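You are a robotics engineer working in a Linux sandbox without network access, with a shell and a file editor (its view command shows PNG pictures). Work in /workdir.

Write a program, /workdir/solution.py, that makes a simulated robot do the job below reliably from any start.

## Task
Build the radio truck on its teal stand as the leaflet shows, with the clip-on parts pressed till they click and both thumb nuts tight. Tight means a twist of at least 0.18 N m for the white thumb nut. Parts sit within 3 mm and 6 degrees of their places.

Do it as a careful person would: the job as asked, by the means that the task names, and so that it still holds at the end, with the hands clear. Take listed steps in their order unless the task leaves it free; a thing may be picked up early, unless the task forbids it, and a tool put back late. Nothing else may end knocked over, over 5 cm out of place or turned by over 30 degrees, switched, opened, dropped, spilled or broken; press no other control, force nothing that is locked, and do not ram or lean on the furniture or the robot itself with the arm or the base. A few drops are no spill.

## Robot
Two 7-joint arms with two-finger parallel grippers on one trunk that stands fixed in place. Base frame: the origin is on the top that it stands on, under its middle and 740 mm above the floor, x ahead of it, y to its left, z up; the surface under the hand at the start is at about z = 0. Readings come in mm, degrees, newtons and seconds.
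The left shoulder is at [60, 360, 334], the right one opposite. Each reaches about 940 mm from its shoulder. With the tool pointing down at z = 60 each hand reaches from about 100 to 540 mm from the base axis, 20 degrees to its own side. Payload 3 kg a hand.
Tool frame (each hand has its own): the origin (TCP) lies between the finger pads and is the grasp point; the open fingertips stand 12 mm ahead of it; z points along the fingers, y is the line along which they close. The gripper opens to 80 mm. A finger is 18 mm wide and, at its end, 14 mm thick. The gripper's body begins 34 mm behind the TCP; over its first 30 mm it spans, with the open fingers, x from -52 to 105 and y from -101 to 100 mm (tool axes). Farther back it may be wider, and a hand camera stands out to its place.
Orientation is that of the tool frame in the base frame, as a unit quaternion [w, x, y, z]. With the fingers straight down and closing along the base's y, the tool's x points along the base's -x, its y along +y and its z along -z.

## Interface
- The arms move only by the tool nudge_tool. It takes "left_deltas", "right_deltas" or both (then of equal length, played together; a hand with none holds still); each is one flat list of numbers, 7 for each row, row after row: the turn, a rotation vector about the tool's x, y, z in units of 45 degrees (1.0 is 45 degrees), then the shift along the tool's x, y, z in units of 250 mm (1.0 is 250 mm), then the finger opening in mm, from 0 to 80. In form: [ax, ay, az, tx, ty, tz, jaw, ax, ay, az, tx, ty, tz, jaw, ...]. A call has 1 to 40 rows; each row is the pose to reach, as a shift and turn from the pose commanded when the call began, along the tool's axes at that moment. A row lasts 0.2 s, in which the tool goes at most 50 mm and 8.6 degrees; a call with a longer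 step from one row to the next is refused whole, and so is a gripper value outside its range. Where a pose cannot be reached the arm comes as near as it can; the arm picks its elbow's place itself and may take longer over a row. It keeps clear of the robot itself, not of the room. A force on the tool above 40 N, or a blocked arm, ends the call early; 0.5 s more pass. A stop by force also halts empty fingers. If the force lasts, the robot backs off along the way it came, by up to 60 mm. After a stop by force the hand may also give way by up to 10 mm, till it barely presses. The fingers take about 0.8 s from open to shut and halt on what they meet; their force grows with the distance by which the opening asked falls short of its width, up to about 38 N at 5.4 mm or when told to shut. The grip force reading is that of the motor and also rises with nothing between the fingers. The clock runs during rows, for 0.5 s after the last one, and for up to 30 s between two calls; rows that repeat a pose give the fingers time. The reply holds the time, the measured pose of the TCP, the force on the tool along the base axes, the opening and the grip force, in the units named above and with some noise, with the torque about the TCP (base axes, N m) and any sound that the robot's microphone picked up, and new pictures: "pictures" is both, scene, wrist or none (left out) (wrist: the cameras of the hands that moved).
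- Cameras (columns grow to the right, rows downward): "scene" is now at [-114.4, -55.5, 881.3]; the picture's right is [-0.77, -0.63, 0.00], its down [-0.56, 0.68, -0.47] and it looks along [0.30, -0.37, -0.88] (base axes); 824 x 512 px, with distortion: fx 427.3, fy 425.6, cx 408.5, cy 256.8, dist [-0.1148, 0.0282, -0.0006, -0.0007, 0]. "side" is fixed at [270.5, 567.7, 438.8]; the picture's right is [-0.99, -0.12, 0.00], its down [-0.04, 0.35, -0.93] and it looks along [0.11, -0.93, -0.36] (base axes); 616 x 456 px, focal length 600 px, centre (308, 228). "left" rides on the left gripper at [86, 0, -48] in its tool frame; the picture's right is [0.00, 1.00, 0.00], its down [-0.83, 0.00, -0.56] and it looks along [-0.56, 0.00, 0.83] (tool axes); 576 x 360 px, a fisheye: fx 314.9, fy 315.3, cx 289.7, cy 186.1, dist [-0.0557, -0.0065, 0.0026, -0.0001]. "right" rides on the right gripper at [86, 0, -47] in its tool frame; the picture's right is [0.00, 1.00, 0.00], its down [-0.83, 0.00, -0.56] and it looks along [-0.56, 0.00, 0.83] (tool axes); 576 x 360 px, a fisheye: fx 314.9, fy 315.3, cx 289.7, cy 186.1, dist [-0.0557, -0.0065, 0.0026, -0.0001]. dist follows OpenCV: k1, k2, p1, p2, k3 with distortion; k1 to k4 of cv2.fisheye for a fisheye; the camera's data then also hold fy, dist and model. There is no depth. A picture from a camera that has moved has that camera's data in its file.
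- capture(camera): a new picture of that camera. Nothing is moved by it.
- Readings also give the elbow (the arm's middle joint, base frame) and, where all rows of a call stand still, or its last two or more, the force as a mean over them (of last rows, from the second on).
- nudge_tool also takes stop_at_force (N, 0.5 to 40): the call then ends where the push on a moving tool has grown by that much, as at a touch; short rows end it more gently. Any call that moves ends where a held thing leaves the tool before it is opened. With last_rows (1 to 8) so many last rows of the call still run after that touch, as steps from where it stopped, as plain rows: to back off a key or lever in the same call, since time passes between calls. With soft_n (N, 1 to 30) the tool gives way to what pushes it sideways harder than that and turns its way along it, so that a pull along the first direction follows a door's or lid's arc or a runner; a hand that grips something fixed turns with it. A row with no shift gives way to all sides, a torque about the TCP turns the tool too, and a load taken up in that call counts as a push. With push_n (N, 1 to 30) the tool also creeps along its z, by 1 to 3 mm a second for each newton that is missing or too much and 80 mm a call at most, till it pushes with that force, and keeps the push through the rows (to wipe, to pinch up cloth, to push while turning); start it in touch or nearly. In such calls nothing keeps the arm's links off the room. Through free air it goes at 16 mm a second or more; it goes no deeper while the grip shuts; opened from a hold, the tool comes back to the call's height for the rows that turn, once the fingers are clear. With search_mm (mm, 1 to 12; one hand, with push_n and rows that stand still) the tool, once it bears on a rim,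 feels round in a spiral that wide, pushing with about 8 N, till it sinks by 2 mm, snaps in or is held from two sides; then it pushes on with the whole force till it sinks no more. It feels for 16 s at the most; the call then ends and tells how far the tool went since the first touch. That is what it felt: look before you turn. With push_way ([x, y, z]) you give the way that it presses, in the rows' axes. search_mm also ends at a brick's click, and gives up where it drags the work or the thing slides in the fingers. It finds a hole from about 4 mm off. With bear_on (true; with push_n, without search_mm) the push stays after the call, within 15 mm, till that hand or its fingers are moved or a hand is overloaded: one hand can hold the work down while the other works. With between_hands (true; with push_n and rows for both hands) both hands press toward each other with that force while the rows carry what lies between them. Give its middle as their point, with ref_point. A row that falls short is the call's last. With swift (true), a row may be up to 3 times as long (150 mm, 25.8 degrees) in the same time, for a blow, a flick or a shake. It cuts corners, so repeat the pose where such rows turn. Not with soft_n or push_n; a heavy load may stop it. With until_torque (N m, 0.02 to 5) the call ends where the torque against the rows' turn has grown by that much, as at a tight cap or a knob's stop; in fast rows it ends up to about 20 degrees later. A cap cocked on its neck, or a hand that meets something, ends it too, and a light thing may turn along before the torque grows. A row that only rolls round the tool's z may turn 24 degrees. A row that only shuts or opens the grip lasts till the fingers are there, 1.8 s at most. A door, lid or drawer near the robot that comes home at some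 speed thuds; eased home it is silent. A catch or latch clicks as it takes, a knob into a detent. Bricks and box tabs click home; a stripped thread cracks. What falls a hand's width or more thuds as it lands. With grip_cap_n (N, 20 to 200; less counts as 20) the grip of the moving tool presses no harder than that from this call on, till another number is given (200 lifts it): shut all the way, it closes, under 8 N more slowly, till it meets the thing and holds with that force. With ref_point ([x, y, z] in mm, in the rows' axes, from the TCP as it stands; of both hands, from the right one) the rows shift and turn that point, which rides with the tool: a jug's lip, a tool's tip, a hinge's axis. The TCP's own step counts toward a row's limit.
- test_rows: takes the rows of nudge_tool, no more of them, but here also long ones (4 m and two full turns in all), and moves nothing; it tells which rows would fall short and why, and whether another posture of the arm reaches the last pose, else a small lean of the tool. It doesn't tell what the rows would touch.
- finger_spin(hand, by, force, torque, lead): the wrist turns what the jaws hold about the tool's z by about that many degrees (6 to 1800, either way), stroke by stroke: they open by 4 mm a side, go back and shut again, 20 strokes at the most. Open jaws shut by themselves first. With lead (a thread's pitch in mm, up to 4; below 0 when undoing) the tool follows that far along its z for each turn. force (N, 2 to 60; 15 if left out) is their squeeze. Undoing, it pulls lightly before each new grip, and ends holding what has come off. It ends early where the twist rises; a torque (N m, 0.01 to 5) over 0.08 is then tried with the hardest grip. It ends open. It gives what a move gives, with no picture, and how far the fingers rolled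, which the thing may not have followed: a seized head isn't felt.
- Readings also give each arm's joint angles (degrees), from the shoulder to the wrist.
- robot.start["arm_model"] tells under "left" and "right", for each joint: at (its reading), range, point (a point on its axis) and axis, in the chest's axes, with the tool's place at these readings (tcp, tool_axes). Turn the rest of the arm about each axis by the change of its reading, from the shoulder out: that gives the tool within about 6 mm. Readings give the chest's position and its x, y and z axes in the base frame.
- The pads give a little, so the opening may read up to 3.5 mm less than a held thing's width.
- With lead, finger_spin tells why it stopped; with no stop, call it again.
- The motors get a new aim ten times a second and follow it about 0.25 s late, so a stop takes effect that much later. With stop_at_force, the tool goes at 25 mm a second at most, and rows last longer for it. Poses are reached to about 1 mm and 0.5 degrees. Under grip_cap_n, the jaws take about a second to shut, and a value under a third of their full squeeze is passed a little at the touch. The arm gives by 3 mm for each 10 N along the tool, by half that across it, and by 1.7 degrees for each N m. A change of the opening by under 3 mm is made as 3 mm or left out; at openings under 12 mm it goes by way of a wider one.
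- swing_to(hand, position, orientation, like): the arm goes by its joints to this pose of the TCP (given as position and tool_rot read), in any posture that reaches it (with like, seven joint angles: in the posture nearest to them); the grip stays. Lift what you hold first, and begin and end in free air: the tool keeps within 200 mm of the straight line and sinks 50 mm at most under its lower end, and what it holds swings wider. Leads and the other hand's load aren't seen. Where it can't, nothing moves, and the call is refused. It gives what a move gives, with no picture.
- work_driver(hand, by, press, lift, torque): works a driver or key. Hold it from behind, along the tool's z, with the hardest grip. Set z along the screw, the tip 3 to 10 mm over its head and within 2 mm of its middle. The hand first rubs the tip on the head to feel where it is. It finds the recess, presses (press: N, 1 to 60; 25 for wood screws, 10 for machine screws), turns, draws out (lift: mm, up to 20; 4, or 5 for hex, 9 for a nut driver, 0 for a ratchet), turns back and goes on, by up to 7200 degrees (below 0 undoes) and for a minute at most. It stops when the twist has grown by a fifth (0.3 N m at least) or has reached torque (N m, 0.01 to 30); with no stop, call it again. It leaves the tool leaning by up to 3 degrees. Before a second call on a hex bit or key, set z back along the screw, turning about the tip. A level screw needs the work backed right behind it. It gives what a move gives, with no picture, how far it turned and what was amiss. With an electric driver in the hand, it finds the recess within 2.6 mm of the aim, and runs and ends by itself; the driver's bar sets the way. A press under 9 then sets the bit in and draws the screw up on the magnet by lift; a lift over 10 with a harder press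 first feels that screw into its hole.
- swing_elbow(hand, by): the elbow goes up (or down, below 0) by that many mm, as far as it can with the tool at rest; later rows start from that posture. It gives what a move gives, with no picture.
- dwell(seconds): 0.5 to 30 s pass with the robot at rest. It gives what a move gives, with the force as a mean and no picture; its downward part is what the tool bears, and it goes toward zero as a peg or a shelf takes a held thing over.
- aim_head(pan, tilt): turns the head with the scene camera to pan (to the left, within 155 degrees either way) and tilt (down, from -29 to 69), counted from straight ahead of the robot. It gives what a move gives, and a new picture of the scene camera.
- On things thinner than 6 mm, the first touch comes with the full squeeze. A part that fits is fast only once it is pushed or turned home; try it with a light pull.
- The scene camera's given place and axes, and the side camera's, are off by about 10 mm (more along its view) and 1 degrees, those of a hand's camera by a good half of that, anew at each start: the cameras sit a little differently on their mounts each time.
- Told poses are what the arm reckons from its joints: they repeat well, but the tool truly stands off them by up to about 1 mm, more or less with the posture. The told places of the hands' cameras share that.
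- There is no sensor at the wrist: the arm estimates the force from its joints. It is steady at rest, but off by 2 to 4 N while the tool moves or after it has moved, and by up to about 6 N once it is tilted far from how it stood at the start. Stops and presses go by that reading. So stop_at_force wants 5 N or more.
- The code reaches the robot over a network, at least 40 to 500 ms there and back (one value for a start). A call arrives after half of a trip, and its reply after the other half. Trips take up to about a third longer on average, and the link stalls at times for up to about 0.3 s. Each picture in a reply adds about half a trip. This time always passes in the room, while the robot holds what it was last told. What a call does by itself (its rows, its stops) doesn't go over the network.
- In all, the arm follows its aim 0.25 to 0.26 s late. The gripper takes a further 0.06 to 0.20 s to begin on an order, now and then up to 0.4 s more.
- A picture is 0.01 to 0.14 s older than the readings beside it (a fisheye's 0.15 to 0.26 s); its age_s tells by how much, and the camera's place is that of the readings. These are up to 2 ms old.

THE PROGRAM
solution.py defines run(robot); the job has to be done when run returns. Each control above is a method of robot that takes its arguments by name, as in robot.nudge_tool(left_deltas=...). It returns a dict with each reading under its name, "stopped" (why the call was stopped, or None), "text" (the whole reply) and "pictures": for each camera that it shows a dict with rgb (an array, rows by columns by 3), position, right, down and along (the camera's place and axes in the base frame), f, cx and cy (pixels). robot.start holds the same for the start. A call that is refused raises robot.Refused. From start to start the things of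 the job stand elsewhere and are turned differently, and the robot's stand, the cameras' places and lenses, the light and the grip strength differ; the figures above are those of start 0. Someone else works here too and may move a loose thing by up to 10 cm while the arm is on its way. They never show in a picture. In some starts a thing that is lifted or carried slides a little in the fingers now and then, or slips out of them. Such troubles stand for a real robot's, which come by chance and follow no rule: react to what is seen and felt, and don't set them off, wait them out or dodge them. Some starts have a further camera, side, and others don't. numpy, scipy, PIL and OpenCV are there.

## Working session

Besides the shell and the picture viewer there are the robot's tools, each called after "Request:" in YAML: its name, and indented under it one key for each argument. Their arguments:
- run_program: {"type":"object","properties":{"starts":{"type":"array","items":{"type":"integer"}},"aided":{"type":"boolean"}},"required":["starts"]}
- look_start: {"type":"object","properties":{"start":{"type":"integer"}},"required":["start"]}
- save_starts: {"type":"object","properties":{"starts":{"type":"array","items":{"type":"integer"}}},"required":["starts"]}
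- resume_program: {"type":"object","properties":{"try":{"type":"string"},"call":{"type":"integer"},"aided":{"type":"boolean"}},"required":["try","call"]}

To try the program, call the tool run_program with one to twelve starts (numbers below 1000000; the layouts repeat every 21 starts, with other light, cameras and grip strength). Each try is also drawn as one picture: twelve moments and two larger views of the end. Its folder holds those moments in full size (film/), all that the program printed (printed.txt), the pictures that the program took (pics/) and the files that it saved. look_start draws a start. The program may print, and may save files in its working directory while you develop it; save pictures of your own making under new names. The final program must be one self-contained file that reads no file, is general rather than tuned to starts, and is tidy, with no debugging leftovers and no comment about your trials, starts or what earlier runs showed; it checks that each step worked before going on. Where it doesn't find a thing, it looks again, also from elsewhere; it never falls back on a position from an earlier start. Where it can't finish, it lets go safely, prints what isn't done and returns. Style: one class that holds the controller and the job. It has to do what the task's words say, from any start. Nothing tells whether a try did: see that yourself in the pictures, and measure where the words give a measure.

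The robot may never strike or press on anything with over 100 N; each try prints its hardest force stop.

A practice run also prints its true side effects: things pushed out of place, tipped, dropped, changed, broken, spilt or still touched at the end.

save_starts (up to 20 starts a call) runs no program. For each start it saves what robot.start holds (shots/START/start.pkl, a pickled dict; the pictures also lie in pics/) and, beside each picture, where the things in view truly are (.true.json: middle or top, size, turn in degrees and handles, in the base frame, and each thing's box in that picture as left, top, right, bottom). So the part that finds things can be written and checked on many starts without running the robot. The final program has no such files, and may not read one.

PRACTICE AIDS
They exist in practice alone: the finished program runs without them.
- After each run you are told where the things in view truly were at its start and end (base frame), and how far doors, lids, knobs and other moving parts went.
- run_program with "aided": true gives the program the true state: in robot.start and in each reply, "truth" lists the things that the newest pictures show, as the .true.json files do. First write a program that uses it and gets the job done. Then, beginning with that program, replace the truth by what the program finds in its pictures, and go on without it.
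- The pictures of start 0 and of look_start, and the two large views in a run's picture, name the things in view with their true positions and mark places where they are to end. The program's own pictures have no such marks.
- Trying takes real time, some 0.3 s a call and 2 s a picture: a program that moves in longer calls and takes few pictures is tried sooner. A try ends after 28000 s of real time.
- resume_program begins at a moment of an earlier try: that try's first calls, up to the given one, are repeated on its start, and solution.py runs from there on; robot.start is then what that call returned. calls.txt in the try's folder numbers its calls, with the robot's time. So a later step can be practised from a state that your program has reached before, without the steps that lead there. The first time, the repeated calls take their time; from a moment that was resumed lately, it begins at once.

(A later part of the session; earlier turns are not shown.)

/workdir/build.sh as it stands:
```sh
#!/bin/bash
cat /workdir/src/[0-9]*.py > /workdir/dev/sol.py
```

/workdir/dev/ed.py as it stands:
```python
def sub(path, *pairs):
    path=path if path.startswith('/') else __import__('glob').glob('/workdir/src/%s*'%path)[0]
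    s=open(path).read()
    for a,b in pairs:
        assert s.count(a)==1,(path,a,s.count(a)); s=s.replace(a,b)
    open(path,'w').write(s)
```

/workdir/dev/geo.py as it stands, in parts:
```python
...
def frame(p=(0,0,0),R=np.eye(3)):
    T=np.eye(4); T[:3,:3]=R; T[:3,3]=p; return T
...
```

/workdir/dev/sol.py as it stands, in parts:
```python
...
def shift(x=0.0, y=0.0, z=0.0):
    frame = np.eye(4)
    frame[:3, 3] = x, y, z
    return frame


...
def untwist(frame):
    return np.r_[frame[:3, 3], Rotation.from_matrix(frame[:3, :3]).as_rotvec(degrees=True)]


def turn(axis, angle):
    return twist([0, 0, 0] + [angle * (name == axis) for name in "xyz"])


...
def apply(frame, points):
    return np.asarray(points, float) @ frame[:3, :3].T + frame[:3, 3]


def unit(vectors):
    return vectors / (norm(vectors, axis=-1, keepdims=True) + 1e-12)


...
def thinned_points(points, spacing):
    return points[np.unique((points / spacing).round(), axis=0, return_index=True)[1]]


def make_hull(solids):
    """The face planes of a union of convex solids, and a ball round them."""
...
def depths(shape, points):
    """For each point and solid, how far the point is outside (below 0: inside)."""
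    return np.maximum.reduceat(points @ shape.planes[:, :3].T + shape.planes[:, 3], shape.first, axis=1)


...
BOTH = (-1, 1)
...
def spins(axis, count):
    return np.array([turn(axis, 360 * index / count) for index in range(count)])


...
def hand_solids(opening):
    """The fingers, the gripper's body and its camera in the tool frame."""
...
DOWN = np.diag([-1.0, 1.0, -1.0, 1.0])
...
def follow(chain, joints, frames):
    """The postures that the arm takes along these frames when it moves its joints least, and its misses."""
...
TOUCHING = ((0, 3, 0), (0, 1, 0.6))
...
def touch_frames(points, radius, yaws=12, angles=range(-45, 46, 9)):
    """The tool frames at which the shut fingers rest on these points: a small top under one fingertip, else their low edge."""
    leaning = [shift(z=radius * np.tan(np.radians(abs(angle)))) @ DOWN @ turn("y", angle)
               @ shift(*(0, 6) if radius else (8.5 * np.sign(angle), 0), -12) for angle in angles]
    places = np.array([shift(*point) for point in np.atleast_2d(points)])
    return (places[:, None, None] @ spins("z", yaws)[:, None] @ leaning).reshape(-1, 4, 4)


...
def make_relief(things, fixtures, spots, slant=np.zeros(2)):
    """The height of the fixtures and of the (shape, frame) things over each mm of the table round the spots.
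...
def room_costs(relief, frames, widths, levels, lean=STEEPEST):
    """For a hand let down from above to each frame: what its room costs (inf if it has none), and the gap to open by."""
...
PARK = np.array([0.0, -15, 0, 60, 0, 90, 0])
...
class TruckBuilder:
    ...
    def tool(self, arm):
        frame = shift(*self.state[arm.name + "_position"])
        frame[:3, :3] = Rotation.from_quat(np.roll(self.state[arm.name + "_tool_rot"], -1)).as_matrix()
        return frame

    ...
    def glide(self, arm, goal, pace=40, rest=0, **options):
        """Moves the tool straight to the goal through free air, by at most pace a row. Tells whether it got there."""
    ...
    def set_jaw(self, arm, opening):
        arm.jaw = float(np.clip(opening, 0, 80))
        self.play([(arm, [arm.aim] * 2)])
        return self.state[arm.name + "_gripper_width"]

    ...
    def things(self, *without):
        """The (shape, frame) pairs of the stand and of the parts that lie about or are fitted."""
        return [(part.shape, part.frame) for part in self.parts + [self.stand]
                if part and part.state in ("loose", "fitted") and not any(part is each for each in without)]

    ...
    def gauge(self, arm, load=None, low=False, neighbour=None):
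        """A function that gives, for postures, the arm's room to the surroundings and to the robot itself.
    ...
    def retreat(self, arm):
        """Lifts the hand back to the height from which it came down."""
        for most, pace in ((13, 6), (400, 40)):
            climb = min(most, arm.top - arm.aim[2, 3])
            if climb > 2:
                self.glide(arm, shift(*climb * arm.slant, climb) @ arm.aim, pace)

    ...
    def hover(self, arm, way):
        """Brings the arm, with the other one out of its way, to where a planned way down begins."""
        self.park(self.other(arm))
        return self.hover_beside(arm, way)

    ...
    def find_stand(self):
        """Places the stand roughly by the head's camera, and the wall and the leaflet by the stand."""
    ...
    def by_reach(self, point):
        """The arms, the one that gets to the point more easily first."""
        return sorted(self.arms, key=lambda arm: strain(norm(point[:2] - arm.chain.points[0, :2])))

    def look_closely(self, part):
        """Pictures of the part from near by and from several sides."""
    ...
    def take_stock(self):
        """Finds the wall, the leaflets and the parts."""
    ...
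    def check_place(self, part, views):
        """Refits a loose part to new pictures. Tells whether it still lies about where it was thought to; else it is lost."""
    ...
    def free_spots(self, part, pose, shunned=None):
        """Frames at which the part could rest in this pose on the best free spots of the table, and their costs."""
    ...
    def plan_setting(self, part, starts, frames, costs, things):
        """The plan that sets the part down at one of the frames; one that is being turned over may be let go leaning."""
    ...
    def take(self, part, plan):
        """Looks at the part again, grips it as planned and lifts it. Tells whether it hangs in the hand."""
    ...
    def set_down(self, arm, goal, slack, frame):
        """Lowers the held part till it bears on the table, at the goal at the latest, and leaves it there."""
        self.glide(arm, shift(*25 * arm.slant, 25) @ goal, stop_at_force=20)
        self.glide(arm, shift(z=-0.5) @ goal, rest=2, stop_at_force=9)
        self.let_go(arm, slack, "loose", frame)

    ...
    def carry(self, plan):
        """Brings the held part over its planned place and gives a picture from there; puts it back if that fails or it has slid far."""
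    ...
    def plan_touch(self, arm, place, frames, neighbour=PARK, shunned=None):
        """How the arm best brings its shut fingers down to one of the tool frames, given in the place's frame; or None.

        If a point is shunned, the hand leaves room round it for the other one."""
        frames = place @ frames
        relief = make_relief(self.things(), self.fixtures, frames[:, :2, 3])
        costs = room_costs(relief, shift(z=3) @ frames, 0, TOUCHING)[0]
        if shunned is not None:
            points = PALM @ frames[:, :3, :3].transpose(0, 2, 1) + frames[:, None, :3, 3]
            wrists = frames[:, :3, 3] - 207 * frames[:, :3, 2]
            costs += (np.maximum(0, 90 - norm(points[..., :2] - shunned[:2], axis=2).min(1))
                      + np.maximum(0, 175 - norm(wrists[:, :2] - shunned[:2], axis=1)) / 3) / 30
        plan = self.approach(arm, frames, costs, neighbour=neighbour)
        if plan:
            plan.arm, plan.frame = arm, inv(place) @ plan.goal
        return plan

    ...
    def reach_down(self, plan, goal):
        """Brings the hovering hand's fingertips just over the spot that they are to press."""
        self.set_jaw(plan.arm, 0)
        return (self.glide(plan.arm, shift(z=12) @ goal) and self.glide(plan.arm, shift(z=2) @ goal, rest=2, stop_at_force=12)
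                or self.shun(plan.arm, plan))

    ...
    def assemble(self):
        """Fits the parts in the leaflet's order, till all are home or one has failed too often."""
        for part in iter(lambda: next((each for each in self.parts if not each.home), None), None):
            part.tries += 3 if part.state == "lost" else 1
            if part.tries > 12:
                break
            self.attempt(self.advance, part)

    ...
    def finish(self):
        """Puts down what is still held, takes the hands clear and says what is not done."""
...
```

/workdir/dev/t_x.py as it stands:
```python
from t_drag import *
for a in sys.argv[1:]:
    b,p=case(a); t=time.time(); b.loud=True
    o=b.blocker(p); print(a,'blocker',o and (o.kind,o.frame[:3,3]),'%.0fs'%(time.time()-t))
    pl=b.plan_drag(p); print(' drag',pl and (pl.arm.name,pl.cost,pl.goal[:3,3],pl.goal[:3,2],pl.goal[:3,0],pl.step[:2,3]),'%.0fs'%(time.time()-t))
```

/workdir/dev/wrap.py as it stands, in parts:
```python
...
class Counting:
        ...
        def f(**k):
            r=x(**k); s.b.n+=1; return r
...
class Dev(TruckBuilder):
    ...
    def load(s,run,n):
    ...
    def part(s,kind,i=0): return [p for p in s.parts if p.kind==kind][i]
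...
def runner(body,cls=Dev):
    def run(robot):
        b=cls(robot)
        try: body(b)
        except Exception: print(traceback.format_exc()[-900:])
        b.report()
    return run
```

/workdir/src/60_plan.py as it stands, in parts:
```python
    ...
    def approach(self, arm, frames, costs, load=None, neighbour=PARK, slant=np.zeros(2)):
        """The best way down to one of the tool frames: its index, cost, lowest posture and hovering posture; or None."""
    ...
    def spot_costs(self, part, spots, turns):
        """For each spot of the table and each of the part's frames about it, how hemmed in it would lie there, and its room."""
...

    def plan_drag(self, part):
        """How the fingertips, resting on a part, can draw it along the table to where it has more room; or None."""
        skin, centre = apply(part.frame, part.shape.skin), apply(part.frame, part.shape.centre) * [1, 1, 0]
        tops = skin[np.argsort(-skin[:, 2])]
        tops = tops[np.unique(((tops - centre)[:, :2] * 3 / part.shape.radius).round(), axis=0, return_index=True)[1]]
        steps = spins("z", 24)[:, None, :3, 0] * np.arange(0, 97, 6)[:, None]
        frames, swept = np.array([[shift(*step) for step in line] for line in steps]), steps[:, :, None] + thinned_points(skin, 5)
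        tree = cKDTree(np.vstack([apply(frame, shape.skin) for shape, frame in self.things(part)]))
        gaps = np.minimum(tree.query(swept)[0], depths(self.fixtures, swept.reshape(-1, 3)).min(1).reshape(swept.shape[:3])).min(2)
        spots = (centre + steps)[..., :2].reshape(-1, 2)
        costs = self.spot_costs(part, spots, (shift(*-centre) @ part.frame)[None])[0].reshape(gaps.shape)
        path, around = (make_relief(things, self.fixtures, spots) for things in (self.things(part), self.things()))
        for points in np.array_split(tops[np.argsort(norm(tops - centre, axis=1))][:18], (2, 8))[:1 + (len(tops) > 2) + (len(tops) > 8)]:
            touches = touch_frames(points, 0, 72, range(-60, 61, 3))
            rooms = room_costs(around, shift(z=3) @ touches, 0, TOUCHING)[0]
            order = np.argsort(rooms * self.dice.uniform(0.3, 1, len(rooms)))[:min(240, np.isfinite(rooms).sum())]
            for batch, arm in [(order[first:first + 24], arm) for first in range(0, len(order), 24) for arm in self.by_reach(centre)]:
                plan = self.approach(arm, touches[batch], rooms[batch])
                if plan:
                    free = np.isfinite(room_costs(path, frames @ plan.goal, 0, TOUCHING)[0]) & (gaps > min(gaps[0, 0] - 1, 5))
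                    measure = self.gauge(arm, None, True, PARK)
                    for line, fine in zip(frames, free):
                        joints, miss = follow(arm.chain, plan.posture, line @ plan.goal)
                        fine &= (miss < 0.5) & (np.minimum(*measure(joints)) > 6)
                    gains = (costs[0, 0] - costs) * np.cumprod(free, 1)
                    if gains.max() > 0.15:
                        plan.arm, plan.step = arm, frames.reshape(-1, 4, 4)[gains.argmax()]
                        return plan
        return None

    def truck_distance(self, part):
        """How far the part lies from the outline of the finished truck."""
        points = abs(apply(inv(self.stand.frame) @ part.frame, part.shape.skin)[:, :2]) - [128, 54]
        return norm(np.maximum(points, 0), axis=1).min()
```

```bash
cd /workdir/dev; cat > e1.py <<'E'
from ed import *
s=open('/workdir/src/60_plan.py').read()
a=s.index('    def plan_drag'); z=s.index('    def truck_distance')
s=s[:a]+'''    def fingerholds(self, part):
        """Ways to rest the shut fingertips, or else one open finger, on top of a part; those near its middle come first."""
        skin, centre = apply(part.frame, part.shape.skin), apply(part.frame, part.shape.centre)
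        tops = skin[np.argsort(-skin[:, 2])]
        tops = tops[np.unique(((tops - centre)[:, :2] * 3 / part.shape.radius).round(), axis=0, return_index=True)[1]]
        tops, relief = tops[np.argsort(norm((tops - centre)[:, :2], axis=1))], make_relief(self.things(), self.fixtures, tops[:, :2])
        for first, last, aside in ((0, 2, 0), (0, 2, 47), (0, 2, -47), (2, 16, 0), (2, 16, 47), (2, 16, -47)):
            frames = touch_frames(tops[min(first, len(tops) - 1):last], 0, 72, range(-60, 61, 3)) @ shift(y=aside)
            costs = room_costs(relief, shift(z=3) @ frames, 80 * bool(aside), TOUCHING)[0]
            order = np.argsort(costs * self.dice.uniform(0.3, 1, len(costs)))[:min(240, np.isfinite(costs).sum())]
            for batch, arm in [(order[index:index + 24], arm) for index in range(0, len(order), 24) for arm in self.by_reach(centre)]:
                plan = self.approach(arm, frames[batch], costs[batch])
                if plan:
                    plan.arm, plan.opening = arm, 80 * bool(aside)
                    yield plan

    def plan_drag(self, part):
        """How a hand, resting on a part, can draw it along the table to where it has more room; or None."""
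        skin, centre = apply(part.frame, part.shape.skin), apply(part.frame, part.shape.centre) * [1, 1, 0]
        steps = spins("z", 24)[:, None, :3, 0] * np.arange(0, 97, 6)[:, None]
        frames, swept = np.array([[shift(*step) for step in line] for line in steps]), steps[:, :, None] + thinned_points(skin, 5)
        tree = cKDTree(np.vstack([apply(frame, shape.skin) for shape, frame in self.things(part)]))
        gaps = np.minimum(tree.query(swept)[0], depths(self.fixtures, swept.reshape(-1, 3)).min(1).reshape(swept.shape[:3])).min(2)
        spots = (centre + steps)[..., :2].reshape(-1, 2)
        costs = self.spot_costs(part, spots, (shift(*-centre) @ part.frame)[None])[0].reshape(gaps.shape)
        relief = make_relief(self.things(part), self.fixtures, spots)
        for plan in self.fingerholds(part):
            free = np.isfinite(room_costs(relief, frames @ plan.goal, plan.opening, TOUCHING)[0]) & (gaps > min(gaps[0, 0] - 1, 5))
            measure = self.gauge(plan.arm, None, True, PARK)
            for line, fine in zip(frames, free):
                joints, miss = follow(plan.arm.chain, plan.posture, line @ plan.goal)
                fine &= (miss < 0.5) & (np.minimum(*measure(joints)) > 6)
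            free[:, 0] = True
            gains = (costs[0, 0] - costs) * np.cumprod(free, 1)
            if gains.max() > 0.25:
                plan.step = frames.reshape(-1, 4, 4)[gains.argmax()]
                return plan
        return None

'''+s[z:]
open('/workdir/src/60_plan.py','w').write(s)
sub('75_',('''            plan.arm, plan.frame = arm, inv(place) @ plan.goal''','''            plan.arm, plan.frame, plan.opening = arm, inv(place) @ plan.goal, 0'''),('self.set_jaw(plan.arm, 0)','self.set_jaw(plan.arm, plan.opening)'))
E
../py e1.py; cd ..; ./build.sh; cd dev; sed -i 's/pl.step\[:2,3\])/pl.step[:2,3],pl.opening)/' t_x.py;  ../py t_x.py 060_start5:619:11 10_10 3_1 2>&1 | cut -c1-220 | head -30
```

```text
060_start5:619:11 blocker None 0s
 drag ('left', np.float64(1.2885463961581842), array([ 150.32, -269.35,   27.97]), array([-0.45, -0.21, -0.87]), array([ 0.78,  0.37, -0.5 ]), array([-24.85,  92.73]), 80) 2s
10_10 blocker None 0s
 drag ('left', np.float64(2.6503911929842117), array([  13.78, -248.98,   28.35]), array([ 0.23, -0.49, -0.84]), array([-0.35,  0.76, -0.54]), array([83.14, 48.  ]), 0) 2s
3_1 blocker ('aerial', array([175.  ,  21.05,   0.  ])) 6s
 drag ('left', np.float64(2.5559183779025245), array([87.68, 35.82, 33.62]), array([-0.43, -0.16, -0.89]), array([-0.84, -0.3 ,  0.45]), array([-7.76, 28.98]), 0) 7s
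```

```bash
cd /workdir; cat > dev/res.sh <<'E'
#!/bin/bash
# res.sh RUN_startS n : solution.py continues the job from that saved state
cat > /workdir/solution.py <<F
import sys,os; sys.path.insert(0,'/workdir/dev')
from wrap import *
def body(b):
    b.load('$1',$2)
    for p in b.parts: p.tries=0
    try: ${3:-b.assemble()}
    finally: b.finish()
run=runner(body)
F
E
chmod +x dev/res.sh; dev/res.sh 060_start5 619
```

```text
(no output)
```

Request:
resume_program:
  try: "060_start5"
  call: 619
  aided: true

```text
start 5: the program ran to its end; ended at 2562 s after 550 calls; force stops 0; side effects: none; picture: runs/062_start5/film.png
truly, at the start (base frame, mm): truck chassis middle [196.0, -569.0, 33.0], turned 93.0 degrees; truck battery middle [383.0, -135.0, 9.0], turned -69.0 degrees; plain axle middle [283.0, -15.0, 27.0], turned 117.0 degrees; geared axle middle [158.0, 49.0, 27.0], turned -22.0 degrees; truck body middle [286.0, -488.0, 18.0], turned -86.0 degrees; spare wheel middle [410.0, 3.0, 9.0], turned -165.0 degrees; truck motor middle [431.0, 75.0, 10.0], turned -73.0 degrees; radio receiver middle [188.0, -214.0, 8.0], turned 111.0 degrees; truck bumper middle [114.0, -198.0, 7.0], turned 174.0 degrees; bull bar middle [247.0, -304.0, 13.0], turned 80.0 degrees; white thumb nut middle [434.0, -273.0, 7.0], turned -2.0 degrees; white thumb nut middle [214.0, -366.0, 7.0], turned 29.0 degrees; truck seat middle [476.0, -444.0, 17.0], turned 136.0 degrees; roll bar middle [119.0, -77.0, 6.0], turned 80.0 degrees; truck aerial middle [486.0, 7.0, 46.0], turned -85.0 degrees; exhaust stack middle [381.0, -349.0, 7.0], turned -49.0 degrees
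truly, at the end (base frame, mm): truck chassis middle [325.0, -200.0, 67.0], turned -90.0 degrees; truck battery middle [325.0, -190.0, 51.0], turned 90.0 degrees; plain axle middle [325.0, -271.0, 53.0], turned 90.0 degrees; geared axle middle [325.0, -128.0, 53.0], turned -90.0 degrees; truck body middle [325.0, -198.0, 74.0], turned -90.0 degrees; spare wheel middle [325.0, -110.0, 79.0], turned 149.0 degrees; truck motor middle [328.0, -142.0, 52.0], turned -90.0 degrees; radio receiver middle [325.0, -237.0, 50.0], turned 90.0 degrees; truck bumper middle [325.0, -85.0, 49.0], turned -90.0 degrees; bull bar middle [325.0, -314.0, 62.0], turned -89.0 degrees; white thumb nut middle [325.0, -110.0, 95.0], turned -165.0 degrees; white thumb nut middle [325.0, -290.0, 95.0], turned -98.0 degrees; truck seat middle [325.0, -188.0, 91.0], turned -90.0 degrees; roll bar middle [325.0, -151.0, 100.0], turned 90.0 degrees; truck aerial middle [341.0, -253.0, 134.0], turned 81.0 degrees; exhaust stack middle [309.0, -252.0, 109.0], turned -46.0 degrees
The truck is built.
calls 1169 747 s cpu 135 MB 791
```

```bash
cd /workdir; cut -c1-170 runs/062_start5/log.txt | grep -v "^[0-9]* \(carrier\|tipped\|spin\|sink\|shut\|pushed\|steady\) " | grep -v "heard: snap" | head -120
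```

```text
619 -- nut 1 4s
619 shift nut left 1.29
622 place nut 1.13 [-0.2 0.3 -0.4 0.0 -0.0 -0.1] 7
624   short left [150.3 -269.4 87.9] [-0.0 -0.0 47.9] 0.04 [41 42 38 112 11 30 -94] [(row 2: the arm would meet the robot's body; short by 17.0 mm and 0.0 degrees)]
626 shift nut left 1.86
629 place nut 1.06 [0.0 -0.2 -0.3 0.0 -0.0 0.2] 7
632   short left [175.7 -261.7 39.3] [0.3 -0.2 9.9] 0.11 [15 99 83 93 -72 78 100] [(row 1: the arm would meet the robot's body; short by 10.0 mm and 0.0 degrees)]
634 shift nut left 2.36
637 shift nut left 3.56
643 place nut 1.10 [0.0 -0.1 -0.2 0.0 -0.0 0.4] 7
645   short left [151.2 -266.7 89.3] [-0.4 0.3 50.1] 0.15 [22 59 58 111 -35 35 -63] [(row 2: the arm would meet the robot's body; short by 19.0 mm and 0.0 degrees)]
647 shift nut left 4.76
654 place nut 1.06 [-0.1 -0.1 -0.1 0.1 -0.0 0.6] 7
656   short left [151.9 -267.9 90.4] [0.3 -0.8 51.4] 0.25 [22 59 58 110 -36 36 -62] [(row 2: the arm would meet the robot's body; short by 19.0 mm and 0.0 degrees)]
658 shift nut left 2.06
661 no plan nut [171.8 -309.2 -1.5] [0.0 0.0 1.0]
679 place nut 1.11 [-0.0 -0.0 0.0 0.1 -0.1 0.4] 10
679 -- nut 2 96s
679 shift nut left 3.26
686   short left [173.3 -359.2 82.5] [-0.8 -0.2 43.5] 0.44 [49 67 39 66 1 68 -109] [(row 4: the arm would meet the robot's body; short by 10.0 mm and 0.0 degrees)]
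688 shift nut left 4.46
696   stopped nudge row 3 (left hand): touch
697 drag nut [5.20 3.00] [0.1 -1.6 4.5]
698 dragged [5.2 3.0 0.0] [1.2 -4.4 5.5]
725 review exhaust 0.32
725 found nut 1.60 [176.6 -305.1 6.5] [0.0 0.0 1.0]
725 seek nut 9 []
725 shift nut left 2.35
729 place nut 1.13 [-0.3 -0.0 -0.2 0.0 0.0 -0.4] 6
733   stopped nudge row 2 (left hand): touch
734 drag nut [0.00 96.00] [2.8 -2.0 3.7]
735 dragged [0.0 96.0 -0.0] [2.2 -3.8 5.5]
763 review exhaust 0.28
763 found nut 1.60 [175.1 -213.7 6.9] [0.0 0.0 1.0]
763 seek nut 10 []
763 == nut left 1.04 [0 0 15 0 0 180] 8.00 4.00 [0 0]
775 place nut 1.10 [0.1 0.3 -0.3 -0.0 0.0 -0.3] 6
777 place nut 0.93 [0.0 0.0 -0.3 -0.0 -0.0 -0.2] 7
791   short left [325.1 -289.8 112.6] [-0.0 -1.3 3.7] 0.53 [44 46 29 90 -26 51 -7] []
798   short left [325.0 -287.4 116.8] [-0.1 1.1 -4.1] 0.53 [44 46 29 89 -26 52 -8] []
801   stopped nudge row 5 (left hand): touch
811   stopped finge the twist at the wrist rose to the torque asked for
815 inspect nut 0.78 1.02 [0.7 -0.2 0.1 0.1 0.3 -0.2]
815 -- roll bar 1 341s
815 shift roll bar left 2.21 3.71 [190.55 -6.34]
817 place roll bar 0.68 [-0.2 -0.2 0.1 -0.3 0.1 -0.0] 6
819 place roll bar 0.61 [-0.2 -0.2 0.0 -0.2 0.2 -0.1] 7
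832 == roll bar right 3.71 [10 0 33 73 0 164] 8.00 4.00 [48 48]
837 place roll bar 1.15 [-0.2 -1.7 0.3 0.3 0.2 -0.0] 1
839 place roll bar 1.18 [-0.5 1.2 -0.1 0.5 0.2 -0.1] 2
853 pecks [2.00] at [0.0 0.0 0.0] [-0.1 0.1 0.1]
858 -- seat 1 385s
858 shift seat right 1.72 0.19 [371.00 63.68]
863 place seat 1.05 [0.1 -0.0 -0.1 -0.0 0.0 0.4] 6
865 place seat 1.06 [-0.0 0.0 -0.1 -0.1 0.0 -0.2] 7
878 == seat left 0.19 [0 0 15 0 0 0] 8.00 4.00 [0 0]
883 place seat 1.02 [-0.4 -0.2 -0.2 0.0 0.1 0.9] 1
885 place seat 0.97 [-0.1 -0.1 0.0 -0.0 0.2 0.4] 2
902 pecks [2.8 2.9 2.7 1.8] at [-1.4 -0.8 0.0] [-0.7 -0.3 0.0]
907 -- exhaust 1 447s
907 shift exhaust left 1.30
910 place exhaust 0.39 [0.1 -3.8 -5.4 -6.5 -0.0 0.0] 6
931 seek exhaust 10 [exhaust]
996 found exhaust 0.77 [382.6 -348.7 6.7] [1.0 0.0 -0.0]
996 seek exhaust 28 []
996 == exhaust right 2.45 [10 0 20 73 0 164] 8.00 4.00 [42 48]
999 place exhaust 0.44 [0.0 0.3 -1.1 -0.2 -0.0 -0.0] 6
1001 place exhaust 0.70 [0.1 1.3 -0.2 1.8 0.0 -0.0] 7
1015 pecks [0.29] at [0.0 0.0 0.0] [0.3 0.2 -0.3]
1020 -- aerial 1 557s
1020 == aerial left 0.20 [0 0 90 0 0 0] 8.00 4.00 [0 0]
1024 place aerial 0.92 [-3.5 -0.3 0.3 0.1 0.0 0.5] 6
1026 place aerial 0.95 [3.3 0.2 -0.1 0.2 -0.0 0.7] 7
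1039 pecks [2.27] at [0.0 0.0 0.0] [-0.2 0.4 -0.0]
1058 pecks [2.3 2.3 5.2 5.1 5.1 4.7 4.8 4.8 4.8 4.8 4.6 4.6 4.5 1.6] at [2.7 0.7 0.0] [2.6 1.2 0.0]
1063 -- cab 1 633s
1063 == cab right 1.15 [2 0 44 -25 0 178] 8.00 4.00 [15 15]
1078 place cab 1.09 [-0.3 -0.1 -0.5 0.1 0.2 0.3] 6
1080 place cab 1.12 [-0.1 0.1 -0.6 0.1 0.1 0.1] 7
1095 pecks [1.26] at [0.0 0.0 0.0] [-0.3 -0.2 -0.1]
1100 -- beacon 1 664s
1100 == beacon left 0.42 [0 0 15 0 0 180] 8.00 4.00 [0 0]
1105 place beacon 1.01 [-0.1 0.1 -0.1 -0.0 0.0 0.1] 6
1107 place beacon 0.91 [-0.9 1.2 -0.1 0.0 0.0 -0.2] 7
1122 pecks [1.68] at [0.0 0.0 0.0] [-0.2 0.1 0.0]
1130 pecks [1.6 4.4 1.6] at [-1.1 -1.1 0.0] [-1.1 -0.6 0.0]
1135 -- beacon 1 705s
1135 == beacon left 0.17 [0 0 15 0 0 180] 8.00 4.00 [0 0]
1138 place beacon 1.01 [0.0 -0.1 -0.1 -0.0 0.0 -0.3] 6
1140 place beacon 0.84 [-0.0 -0.1 -0.2 -0.0 0.0 -0.4] 7
1154 pecks [1.64] at [0.0 0.0 0.0] [0.2 0.5 0.0]
1162 pecks [1.5 4.4 1.8] at [-1.5 -0.4 -0.0] [-1.1 0.4 0.0]
```

```bash
cd /workdir; for r in 060_start4 060_start5 060_start7 060_start9 062_start5; do echo == $r; grep " == \| pecks\| pushed\|heard: snap\|SLID\| thumb" runs/$r/log.txt | awk '$2=="=="{k=$3" "$4; next} $2=="pecks"{s=$0; sub(/^[0-9]* pecks /,"",s); sub(/ at .*/,"",s); printf "\n%s %s P%s", $1,k,s; next} $2=="pushed"{printf " z%s F%s", $5,$6; next} /snap/{printf " SNAP"; next} $2=="SLID"{printf " SLID%s,%s,%s",$3,$4,$5} $2=="thumb"{printf " THUMB"}' | sed 's/ left//; s/ right//' | cut -c1-150; echo; done
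```

```text
== 060_start4
 SLID[-1.6,4.7,0.0]
323 motor P[1.33] SNAP z-1.3] F15.00
373 receiver P[0.71] z-0.2] F13.90
381 receiver P[0.7 3.1 0.8] z-0.5] F16.80 THUMB SNAP z0.8] F14.50
501 bumper P[0.88] SNAP z-1.0] F15.40 SLID[-4.0,2.0,-2.2]
564 bull bar P[1.34] z-1.0] F16.80
599 bull bar P[0.1 0.7 0.5 1.0 0.4 0.8 0.5 0.6 0.9 1.3 0.8 0.5 0.4 0.8 0.8 1.0 1.0 0.9 2.0 2.3 2.4] z-1.7] F17.10
634 bull bar P[1.1 0.9 1.4 0.6 1.2 1.5 1.2 0.8 1.3 1.8 1.3 0.5 0.6 0.8 1.2 1.8 1.4 1.2 0.9 0.7 1.4] z-1.6] F17.40
781 bull bar P[1.38] SNAP z-1.1] F22.50
1014 roll bar P[3.7 3.7 3.2 3.6 3.6 3.5 3.6 3.6 3.7 3.9 3.3 3.6 3.5 3.6 3.7 3.6 3.0 3.6 3.6 3.5 3.5] z-0.2] F20.70
1040 roll bar P[3.4 3.6 3.0 3.6 3.5 3.7 3.4 3.7 3.7 3.4 3.5 3.4 3.4 3.4 3.7 3.6 2.8 3.5 3.6 3.6 3.6] z-0.8] F25.80 THUMB z-0.2] F13.60 z-0.2] F21.30
1077 roll bar P[-0.07] z-0.5] F15.40
1087 roll bar P[0.0 1.9 2.1 2.0 -0.2] SNAP z-1.3] F18.30 SLID[0.0,3.6,0.0]
1110 seat P[2.17] SNAP z-1.6] F14.20
1155 exhaust P[3.8 3.8 1.1] SNAP z-1.0] F18.40
1181 aerial P[0.41] z-0.4] F12.70
1190 aerial P[0.4 0.3 3.0 0.4] z-1.0] F13.40 THUMB z1.1] F10.70 SNAP z-0.1] F13.70
1239 cab P[1.13] SNAP z-1.2] F22.20
1269 beacon P[2.6 2.6 5.5 2.5] z-0.1] F11.20
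1278 beacon P[2.2 2.3 5.0 2.2] SNAP z-0.9] F14.40
1322 beacon P[1.55] z-0.3] F13.50
1330 beacon P[1.8 4.6 1.9] SNAP z-1.6] F15.80

== 060_start5

224 motor P[1.27] SNAP z-1.2] F18.70
272 receiver P[1.20] z-0.3] F19.00
290 receiver P[1.1 1.4 1.5 1.3 1.2 1.4 1.6 1.4 4.0 4.1 3.8 3.9 1.3] SNAP z-1.3] F20.60
396 bumper P[1.38] SNAP z-1.5] F19.00
431 bull bar P[2.06] SNAP z-1.0] F14.10

== 060_start7
 SLID[-0.6,1.6,0.0]
252 motor P[1.66] SNAP z-1.5] F21.30
304 receiver P[1.06] SNAP z-1.1] F18.80
414 bumper P[1.57] SNAP z-1.7] F22.30
453 bull bar P[3.3 3.4 5.4 4.9 2.6] SNAP z-0.8] F20.30
639 roll bar P[1.24] SNAP z-1.4] F15.60
663 seat P[2.5 5.2 2.5] SNAP z-1.1] F19.30
687 exhaust P[1.74] SNAP z-1.2] F13.00
725 aerial P[4.4 4.2 4.2 4.2 4.0 4.1 4.0 3.8 3.8 3.9 3.8 4.0 3.6 3.6 0.9] SNAP z-1.5] F19.50
758 cab P[0.61] SNAP z-2.1] F14.40
787 beacon P[2.03] SNAP z-1.8] F19.10
812 beacon P[0.47] SNAP z-1.6] F15.30

== 060_start9

244 motor P[0.99] THUMB SNAP z0.0] F27.50
309 receiver P[1.29] SNAP z-1.3] F22.80
394 bumper P[0.70] SNAP z-2.2] F23.70
432 bull bar P[2.7 4.7 5.0 2.3] SNAP z-0.8] F16.90
676 roll bar P[4.0 3.9 4.1 3.0 4.1 4.1 4.0 2.9 4.1 4.0 4.0 4.0 3.6 3.8 3.8 3.9 4.0 4.1 3.9 3.6 4.1] z0.1] F14.80
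702 roll bar P[3.9 3.1 4.0 3.9 2.9 4.0 3.8 3.6 3.7 3.7 3.9 3.8 3.7 3.8 3.6 3.7 3.7 4.0 3.8 3.8 3.0] z-0.2] F19.60 THUMB SNAP z-0.4] F16.10
737 seat P[1.44] SNAP z-0.9] F19.10
762 exhaust P[2.5 5.0 2.4] SNAP z-1.4] F15.10
784 aerial P[1.95] SNAP z-1.6] F15.80
820 cab P[1.15] z-0.4] F18.90
839 cab P[1.5 1.4 1.3 1.4 1.2 1.3 1.6 1.5 1.7 1.8 4.1 3.8 3.8 1.6] SNAP z-1.5] F22.80
863 beacon P[1.66] SNAP z-1.2] F20.20
918 beacon P[1.67] SNAP z-1.6] F17.80

== 062_start5

853 roll bar P[2.00] SNAP z-1.0] F19.50 SNAP
902 seat P[2.8 2.9 2.7 1.8] z-0.1] F19.90
1015 exhaust P[0.29] SNAP z-1.6] F18.30
1039 aerial P[2.27] z-0.3] F14.10
1058 aerial P[2.3 2.3 5.2 5.1 5.1 4.7 4.8 4.8 4.8 4.8 4.6 4.6 4.5 1.6] SNAP z-1.4] F16.20
1095 cab P[1.26] SNAP z-1.4] F24.00
1122 beacon P[1.68] z-0.4] F17.90
1130 beacon P[1.6 4.4 1.6] SNAP z-1.1] F20.40
1154 beacon P[1.64] z-0.4] F17.10
1162 beacon P[1.5 4.4 1.8] SNAP z-1.7] F17.50
```

```bash
cd /workdir; awk '$1>=615 && $1<=722' runs/060_start9/log.txt | cut -c1-150 | grep -v "^[0-9]* pecks"; cat dev/multi.py
```

```text
617 carrier [0.9 -0.4 0.1 0.0 -0.0 -0.1] [0.41 49]
617 inspect nut 0.78 1.17 [0.6 0.4 -0.6 0.3 0.1 -0.0]
617 -- roll bar 1 884s
617 shift roll bar right 1.10 3.79 [194.97 204.17]
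622 place roll bar 0.82 [-0.3 0.0 -0.1 -0.0 0.2 0.0] 6
624 place roll bar 0.66 [0.1 0.0 0.0 0.1 0.2 0.0] 7
626 shut 48.70 50.60 40.70 [0.2 -0.1 -0.3 -0.1 0.0 0.0]
637 == roll bar right 3.79 [10 0 33 73 0 164] 8.00 4.00 [48 48]
640 place roll bar 1.21 [-0.2 -1.0 -0.5 0.0 0.0 0.0] 1
642 place roll bar 1.27 [-0.5 -0.0 -0.2 0.1 0.3 -0.0] 2
644 shut 49.00 50.60 40.90 [0.1 0.1 -0.3 -0.2 0.3 0.1]
650 carrier [0.1 -0.4 -0.3 0.0 0.0 -0.2] [0.48 224]
652 carrier [1.2 -0.3 -0.4 -0.0 -0.1 -0.5] [0.52 257]
654 carrier [1.2 -0.3 -0.5 0.0 -0.1 -0.5] [0.52 316]
677 pushed [0.2 -0.3 0.1] 14.80
680 carrier [1.4 -0.3 -0.4 0.1 -0.2 -0.5] [0.50 375]
703 pushed [0.3 0.0 -0.2] 19.60
708 carrier [0.6 0.5 -0.2 0.0 0.1 0.5] [0.42 199]
708 inspect roll bar 1.17 0.91 [-0.0 0.9 0.3 -0.2 0.1 -1.0]
708 -- roll bar 2 1069s
709 thumb roll bar right 0.00 [0.0 0.0 70.3 -0.0 -0.0 -120.0] 0.00
710 carrier [-0.8 0.5 -0.5 0.0 0.1 0.1] [0.49 318]
714    heard: snap
714 pushed [0.7 2.3 -0.4] 16.10
717 -- seat 1 1076s
717 == seat left 1.15 [3 0 16 0 -8 0] 8.00 4.00 [8 7]
722 place seat 1.14 [0.1 0.6 -0.2 -0.0 -0.0 -0.3] 6
"multi.py RUN:n:kind[:r] ... -> m1.png (overlay tiles)"
import sys,subprocess,cv2,numpy as np
from wrap import *
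from sv import sheet
SH={}; V={}; ims=[]; S=int(__import__('os').environ.get('S',330)); cols=int(__import__('os').environ.get('C',5))
for a in sys.argv[1:]:
    run,ns,kind,*rest=a.split(':'); r=int(rest[0]) if rest else 80; vs=V.get(run) or V.setdefault(run,views_of(run))
    for n in map(int,ns.split(',')):
        v=dress(min(vs,key=lambda v:abs(v.n-n))); im=np.clip(255*(v.rgb[...,::-1]/np.percentile(v.rgb,99))**0.75,0,255).astype(np.uint8)
        th=[(SH.get(k) or SH.setdefault(k,make_shape(SOLIDS[k])),T,st,k) for k,T,st in v.things]
        c=np.array([288,180.]); z=S/2/r
        m=sorted([(st!='held',norm(T[:3,3]-v.tool[:3,3]),i) for i,(s,T,st,k) in enumerate(th) if k==kind.replace('_',' ')])
        if m: s,T=th[m[0][2]][:2]; c=project(v,apply(T,s.middle))
        M=np.array([[z,0,0],[0,z,0.]]); M[:,2]=z*(r-c); im=cv2.warpAffine(im,M,(S,S),flags=cv2.INTER_CUBIC if z>1 else cv2.INTER_AREA)
        for s,T,st,k in th if len(rest)<2 else []:
            if norm(T[:3,3]-v.tool[:3,3])>330: continue
            pts=seen_edges(v,s,T,[(a,b) for a,b,_,_ in th if b is not T and norm(b[:3,3]-T[:3,3])<150],250)[0]
            for p in project(v,pts)@M[:,:2].T+M[:,2]: cv2.circle(im,(int(round(p[0])),int(round(p[1]))),int(z>1.5),(0,255,0) if st=='held' else (255,0,255),-1)
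        cv2.putText(im,run.split('start')[-1]+':'+str(v.n),(3,14),0,0.5,(0,255,255),1); ims.append(im)
sheet(ims,min(cols,len(ims)),'/workdir/m1.png')
```

```bash
cd /workdir/dev; S=350 C=4 ../py multi.py 060_start9:645,654,680,708:roll_bar:120 060_start4:990,992,1018,1046:roll_bar:120 2>&1 | tail -3; awk '$1>=975 && $1<=1090' ../runs/060_start4/log.txt | cut -c1-150 | grep -v "^[0-9]* pecks"
```

```text
978 place roll bar 1.07 [-0.2 0.8 -0.1 0.6 -0.1 -0.1] 1
980 place roll bar 0.98 [-0.2 -0.0 -0.1 0.2 0.1 -0.0] 2
982 shut 49.30 50.60 35.70 [-0.2 -0.1 -0.3 0.0 0.2 0.1]
988 carrier [0.5 -0.1 -0.3 -0.0 -0.0 -0.3] [0.65 197]
990 carrier [0.2 -0.2 -0.7 -0.0 -0.3 -0.1] [0.67 231]
992 carrier [0.0 -0.1 -0.3 -0.1 -0.0 -0.2] [0.55 299]
1015 pushed [0.5 0.0 -0.2] 20.70
1018 carrier [0.3 -0.1 -0.4 -0.1 -0.1 -0.1] [0.49 361]
1041 pushed [0.4 -1.4 -0.8] 25.80
1046 carrier [0.5 -0.4 -0.1 0.0 0.0 0.1] [0.57 172]
1046 inspect roll bar 2.16 1.00 [-0.7 1.7 -0.2 -0.4 -0.1 -0.3]
1046 -- roll bar 2 1405s
1050 thumb roll bar left 0.03 [0.0 0.0 70.3 -0.0 -0.0 -150.0] 0.00
1051 carrier [-0.7 -0.6 -0.1 0.0 -0.1 -0.6] [0.45 244]
1055 pushed [1.2 -1.8 -0.2] 13.60
1057 pushed [0.6 -2.6 -0.2] 21.30
1060 -- roll bar 3 1418s
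1060 == roll bar left 0.02 [0 0 34 0 0 0] 8.00 4.00 [0 0]
1062 place roll bar 0.67 [-0.2 -0.9 -2.3 -0.2 0.3 -0.6] 1
1064 place roll bar 0.77 [-0.5 0.0 1.8 0.2 -0.8 0.2] 2
1066 shut 49.60 50.60 35.90 [-0.0 0.3 0.7 -0.1 0.2 -0.2]
1071 carrier [-1.1 -1.4 -0.0 0.0 0.0 -0.6] [0.65 295]
1073 carrier [-1.3 -1.5 -0.2 0.0 -0.2 -0.6] [0.64 521]
1075 carrier [-1.3 -1.5 -0.2 -0.0 -0.2 -0.7] [0.63 691]
1078 pushed [0.2 -1.1 -0.5] 15.40
1081 carrier [-1.3 -1.5 -0.2 0.0 -0.2 -0.6] [0.62 861]
1088    heard: snap
1088 pushed [0.3 -1.0 -1.3] 18.30
```

View /workdir/m1.png

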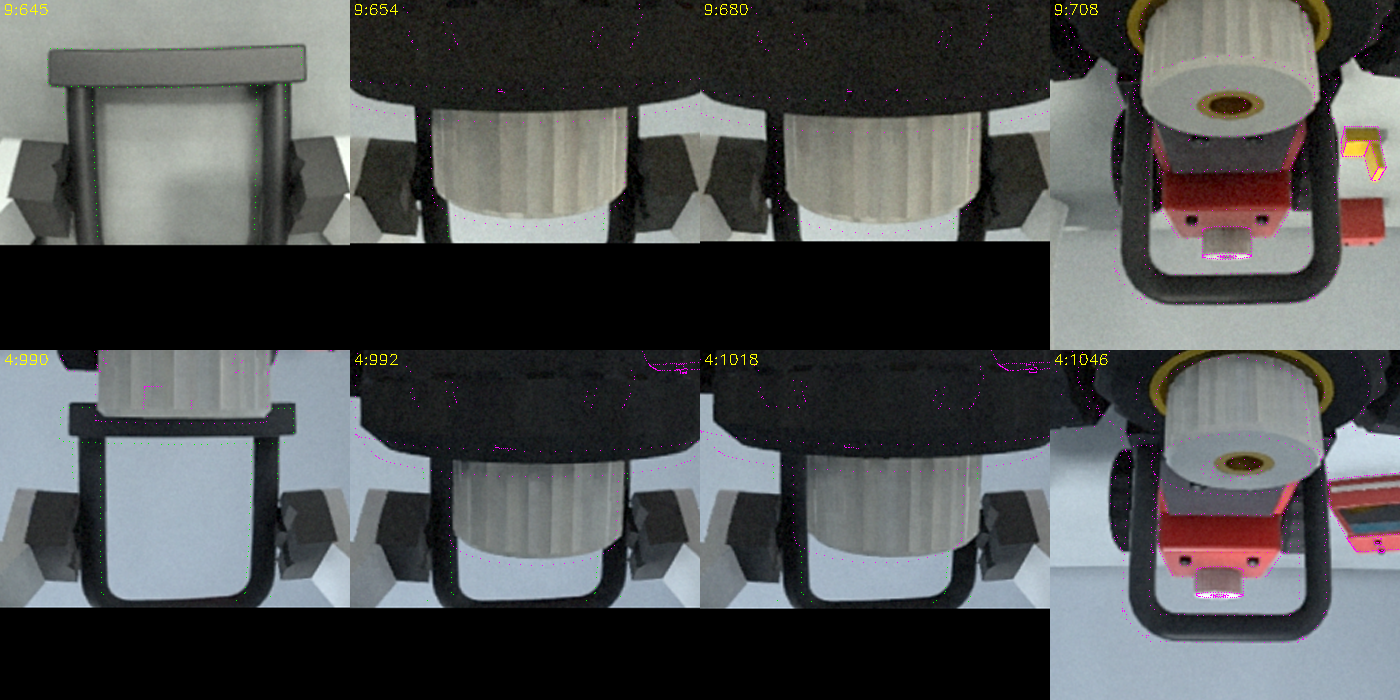

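```bash
cd /workdir; cat > dev/x_hand.py <<'E'
import sys,os; sys.path.insert(0,'/workdir/dev')
from wrap import *
def body(b):
    b.find_stand(); b.take_stock(); ch=b.parts[0]
    T=shift(330,-150)@turn('z',0); keep=b.things(ch)
    for k in range(3):
        fr,co=b.free_spots(ch,np.eye(4)); pl=b.plan_setting(ch,(ch.frame@ch.shape.symmetries,0),fr,co,keep)
        if pl and b.take(ch,pl) and b.carry(pl): b.set_down(pl.arm,pl.target@ch.grip,pl.slack,pl.rest); break
    b.check_place(ch,b.look_closely(ch)); print('chassis',untwist(ch.frame))
    hand=make_hull(hand_solids(0))
    for lean in (0,35):
        xs=[14,18,22,26,30,35,40,48,56,64,72,80,-14,-20,-26,-32,-40,-50] if lean==0 else [26,30,35,40,45,50,56,62,70,80,90]
        best=None
        for s in BOTH:
            post=apply(ch.frame,[s*90,0,64.5])
            for yaw in range(0,360,15):
                R=turn('z',yaw)@DOWN@turn('y',-lean); out=unit(R[:3,0]*[1,1,0])
                F=np.array([shift(*(post-x*out)[:2],26 if lean==0 else 34)@R for x in (min(xs),20,50,max(xs))])
                rel=make_relief(b.things(ch),b.fixtures,F[:,:2,3]); c=room_costs(rel,F,0,TOUCHING)[0].max()
                if np.isfinite(c) and abs(out@ch.frame[:3,0])<0.5:
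                    for arm in b.arms:
                        ways=[b.approach(arm,f[None],np.zeros(1)) for f in F]
                        if all(ways) and (best is None or c+max(w.cost for w in ways)<best[0]): best=c+max(w.cost for w in ways),arm,ways[1],post,R,out
        if best is None: print('no way',lean); continue
        _,arm,way,post,R,out=best; print('lean',lean,arm.name,'cam z',R[2,0]); b.hover(arm,way); b.set_jaw(arm,0)
        for x in xs:
            at=lambda z:shift(*(post-x*out)[:2],z)@R; low=26 if lean==0 else 34
            tip=np.array([post+2.9*k*out for k in (-1,0,1)]); model=next((z for z in np.arange(90,0,-0.25) if depths(hand,apply(inv(at(z)),tip)).min()<0),0)
            b.glide(arm,at(85)); b.glide(arm,at(min(70,max(model,low)+22)),rest=1); b.glide(arm,at(low-8),pace=2,rest=2,stop_at_force=6)
            p=apply(inv(b.tool(arm)),post); print(' x',x,'tcp z %.1f model %.1f'%(b.tool(arm)[2,3],model),'post in tool',p[[0,2]].round(1),'touch' if b.state['stopped'] else '-'); b.glide(arm,at(85))
        b.retreat(arm)
run=runner(body)
E
cp dev/x_hand.py solution.py
```

```text
(no output)
```

Request:
run_program:
  starts: [7]
  aided: true

```text
start 7: the program ran to its end; ended at 463 s after 241 calls; force stops 0; side effects: none; picture: runs/063_start7/film.png
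truly, at the start (base frame, mm): truck chassis middle [221.0, -369.0, 33.0], turned 86.0 degrees; truck battery middle [457.0, -67.0, 9.0], turned 116.0 degrees; plain axle middle [297.0, 61.0, 27.0], turned -55.0 degrees; geared axle middle [132.0, -91.0, 27.0], turned 37.0 degrees; truck body middle [321.0, -264.0, 18.0], turned -79.0 degrees; spare wheel middle [230.0, 279.0, 9.0], turned -154.0 degrees; truck motor middle [422.0, 240.0, 10.0], turned -116.0 degrees; radio receiver middle [305.0, 182.0, 8.0], turned -38.0 degrees; truck bumper middle [580.0, -253.0, 7.0], turned -103.0 degrees; bull bar middle [261.0, -65.0, 13.0], turned -78.0 degrees; white thumb nut middle [197.0, 8.0, 7.0], turned 72.0 degrees; white thumb nut middle [78.0, 113.0, 7.0], turned -84.0 degrees; truck seat middle [406.0, -209.0, 17.0], turned -110.0 degrees; roll bar middle [439.0, 70.0, 6.0], turned -146.0 degrees; truck aerial middle [505.0, 93.0, 46.0], turned -93.0 degrees; exhaust stack middle [377.0, 190.0, 7.0], turned -35.0 degrees
truly, at the end (base frame, mm): truck chassis middle [447.0, -380.0, 33.0], turned 89.0 degrees; truck battery middle [457.0, -67.0, 9.0], turned 116.0 degrees; plain axle middle [297.0, 61.0, 27.0], turned -55.0 degrees; geared axle middle [132.0, -91.0, 27.0], turned 37.0 degrees; truck body middle [321.0, -264.0, 18.0], turned -79.0 degrees; spare wheel middle [230.0, 279.0, 9.0], turned -154.0 degrees; truck motor middle [422.0, 240.0, 10.0], turned -116.0 degrees; radio receiver middle [305.0, 182.0, 8.0], turned -38.0 degrees; truck bumper middle [580.0, -253.0, 7.0], turned -103.0 degrees; bull bar middle [261.0, -65.0, 13.0], turned -78.0 degrees; white thumb nut middle [197.0, 8.0, 7.0], turned 72.0 degrees; white thumb nut middle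 [78.0, 113.0, 7.0], turned -84.0 degrees; truck seat middle [406.0, -209.0, 17.0], turned -110.0 degrees; roll bar middle [439.0, 70.0, 6.0], turned -146.0 degrees; truck aerial middle [505.0, 93.0, 46.0], turned -93.0 degrees; exhaust stack middle [377.0, 190.0, 7.0], turned -35.0 degrees
chassis [ 444.41 -383.17   -0.6     0.19    0.13   89.74]
lean 0 right cam z 0.0
 x 14 tcp z 31.0 model 30.8 post in tool [ 13.9 -33. ] touch
 x 18 tcp z 40.2 model 30.8 post in tool [ 18.7 -23.7] touch
 x 22 tcp z 40.2 model 30.5 post in tool [ 22.  -23.7] touch
 x 26 tcp z 39.9 model 21.8 post in tool [ 25.4 -24.2] touch
 x 30 tcp z 40.0 model 12.8 post in tool [ 30.6 -23.7] touch
 x 35 tcp z 40.0 model 0.0 post in tool [ 34.4 -24. ] touch
 x 40 tcp z 40.0 model 0.0 post in tool [ 40.3 -23.9] touch
 x 48 tcp z 23.8 model 0.0 post in tool [ 47.6 -40.3] touch
 x 56 tcp z 17.9 model 0.0 post in tool [ 55.8 -46. ] -
 x 64 tcp z 17.6 model 0.0 post in tool [ 64.1 -46.2] -
 x 72 tcp z 17.5 model 3.5 post in tool [ 71.9 -46.3] -
 x 80 tcp z 17.6 model 11.2 post in tool [ 80.3 -46.3] -
 x -14 tcp z 30.8 model 30.8 post in tool [-14.  -33.2] touch
 x -20 tcp z 23.9 model 30.8 post in tool [-19.6 -40.1] touch
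 x -26 tcp z 24.0 model 22.8 post in tool [-26.1 -40. ] touch
 x -32 tcp z 20.0 model 22.8 post in tool [-31.5 -43.9] -
 x -40 tcp z 20.1 model 22.8 post in tool [-39.9 -43.7] touch
 x -50 tcp z 19.8 model 22.8 post in tool [-49.8 -43.8] -
lean 35 right cam z -0.573576436351046
 x 26 tcp z 43.8 model 43.8 post in tool [  9.3 -31.1] touch
 x 30 tcp z 45.0 model 46.5 post in tool [ 13.6 -32.7] touch
 x 35 tcp z 44.7 model 47.5 post in tool [ 17.7 -35.9] touch
 x 40 tcp z 26.2 model 46.2 post in tool [ 11.8 -54.4] -
 x 45 tcp z 25.6 model 43.2 post in tool [ 15.  -57.3] -
 x 50 tcp z 25.6 model 40.2 post in tool [ 19.4 -60.4] -
 x 56 tcp z 25.9 model 36.5 post in tool [ 24.6 -63.6] -
 x 62 tcp z 25.8 model 33.0 post in tool [ 29.3 -67.1] -
 x 70 tcp z 41.1 model 23.8 post in tool [ 44.8 -58.4] touch
 x 80 tcp z 39.0 model 32.0 post in tool [ 51.  -66.6] touch
 x 90 tcp z 39.0 model 48.5 post in tool [ 59.1 -72.3] touch
calls 241 191 s cpu 57 MB 748
```

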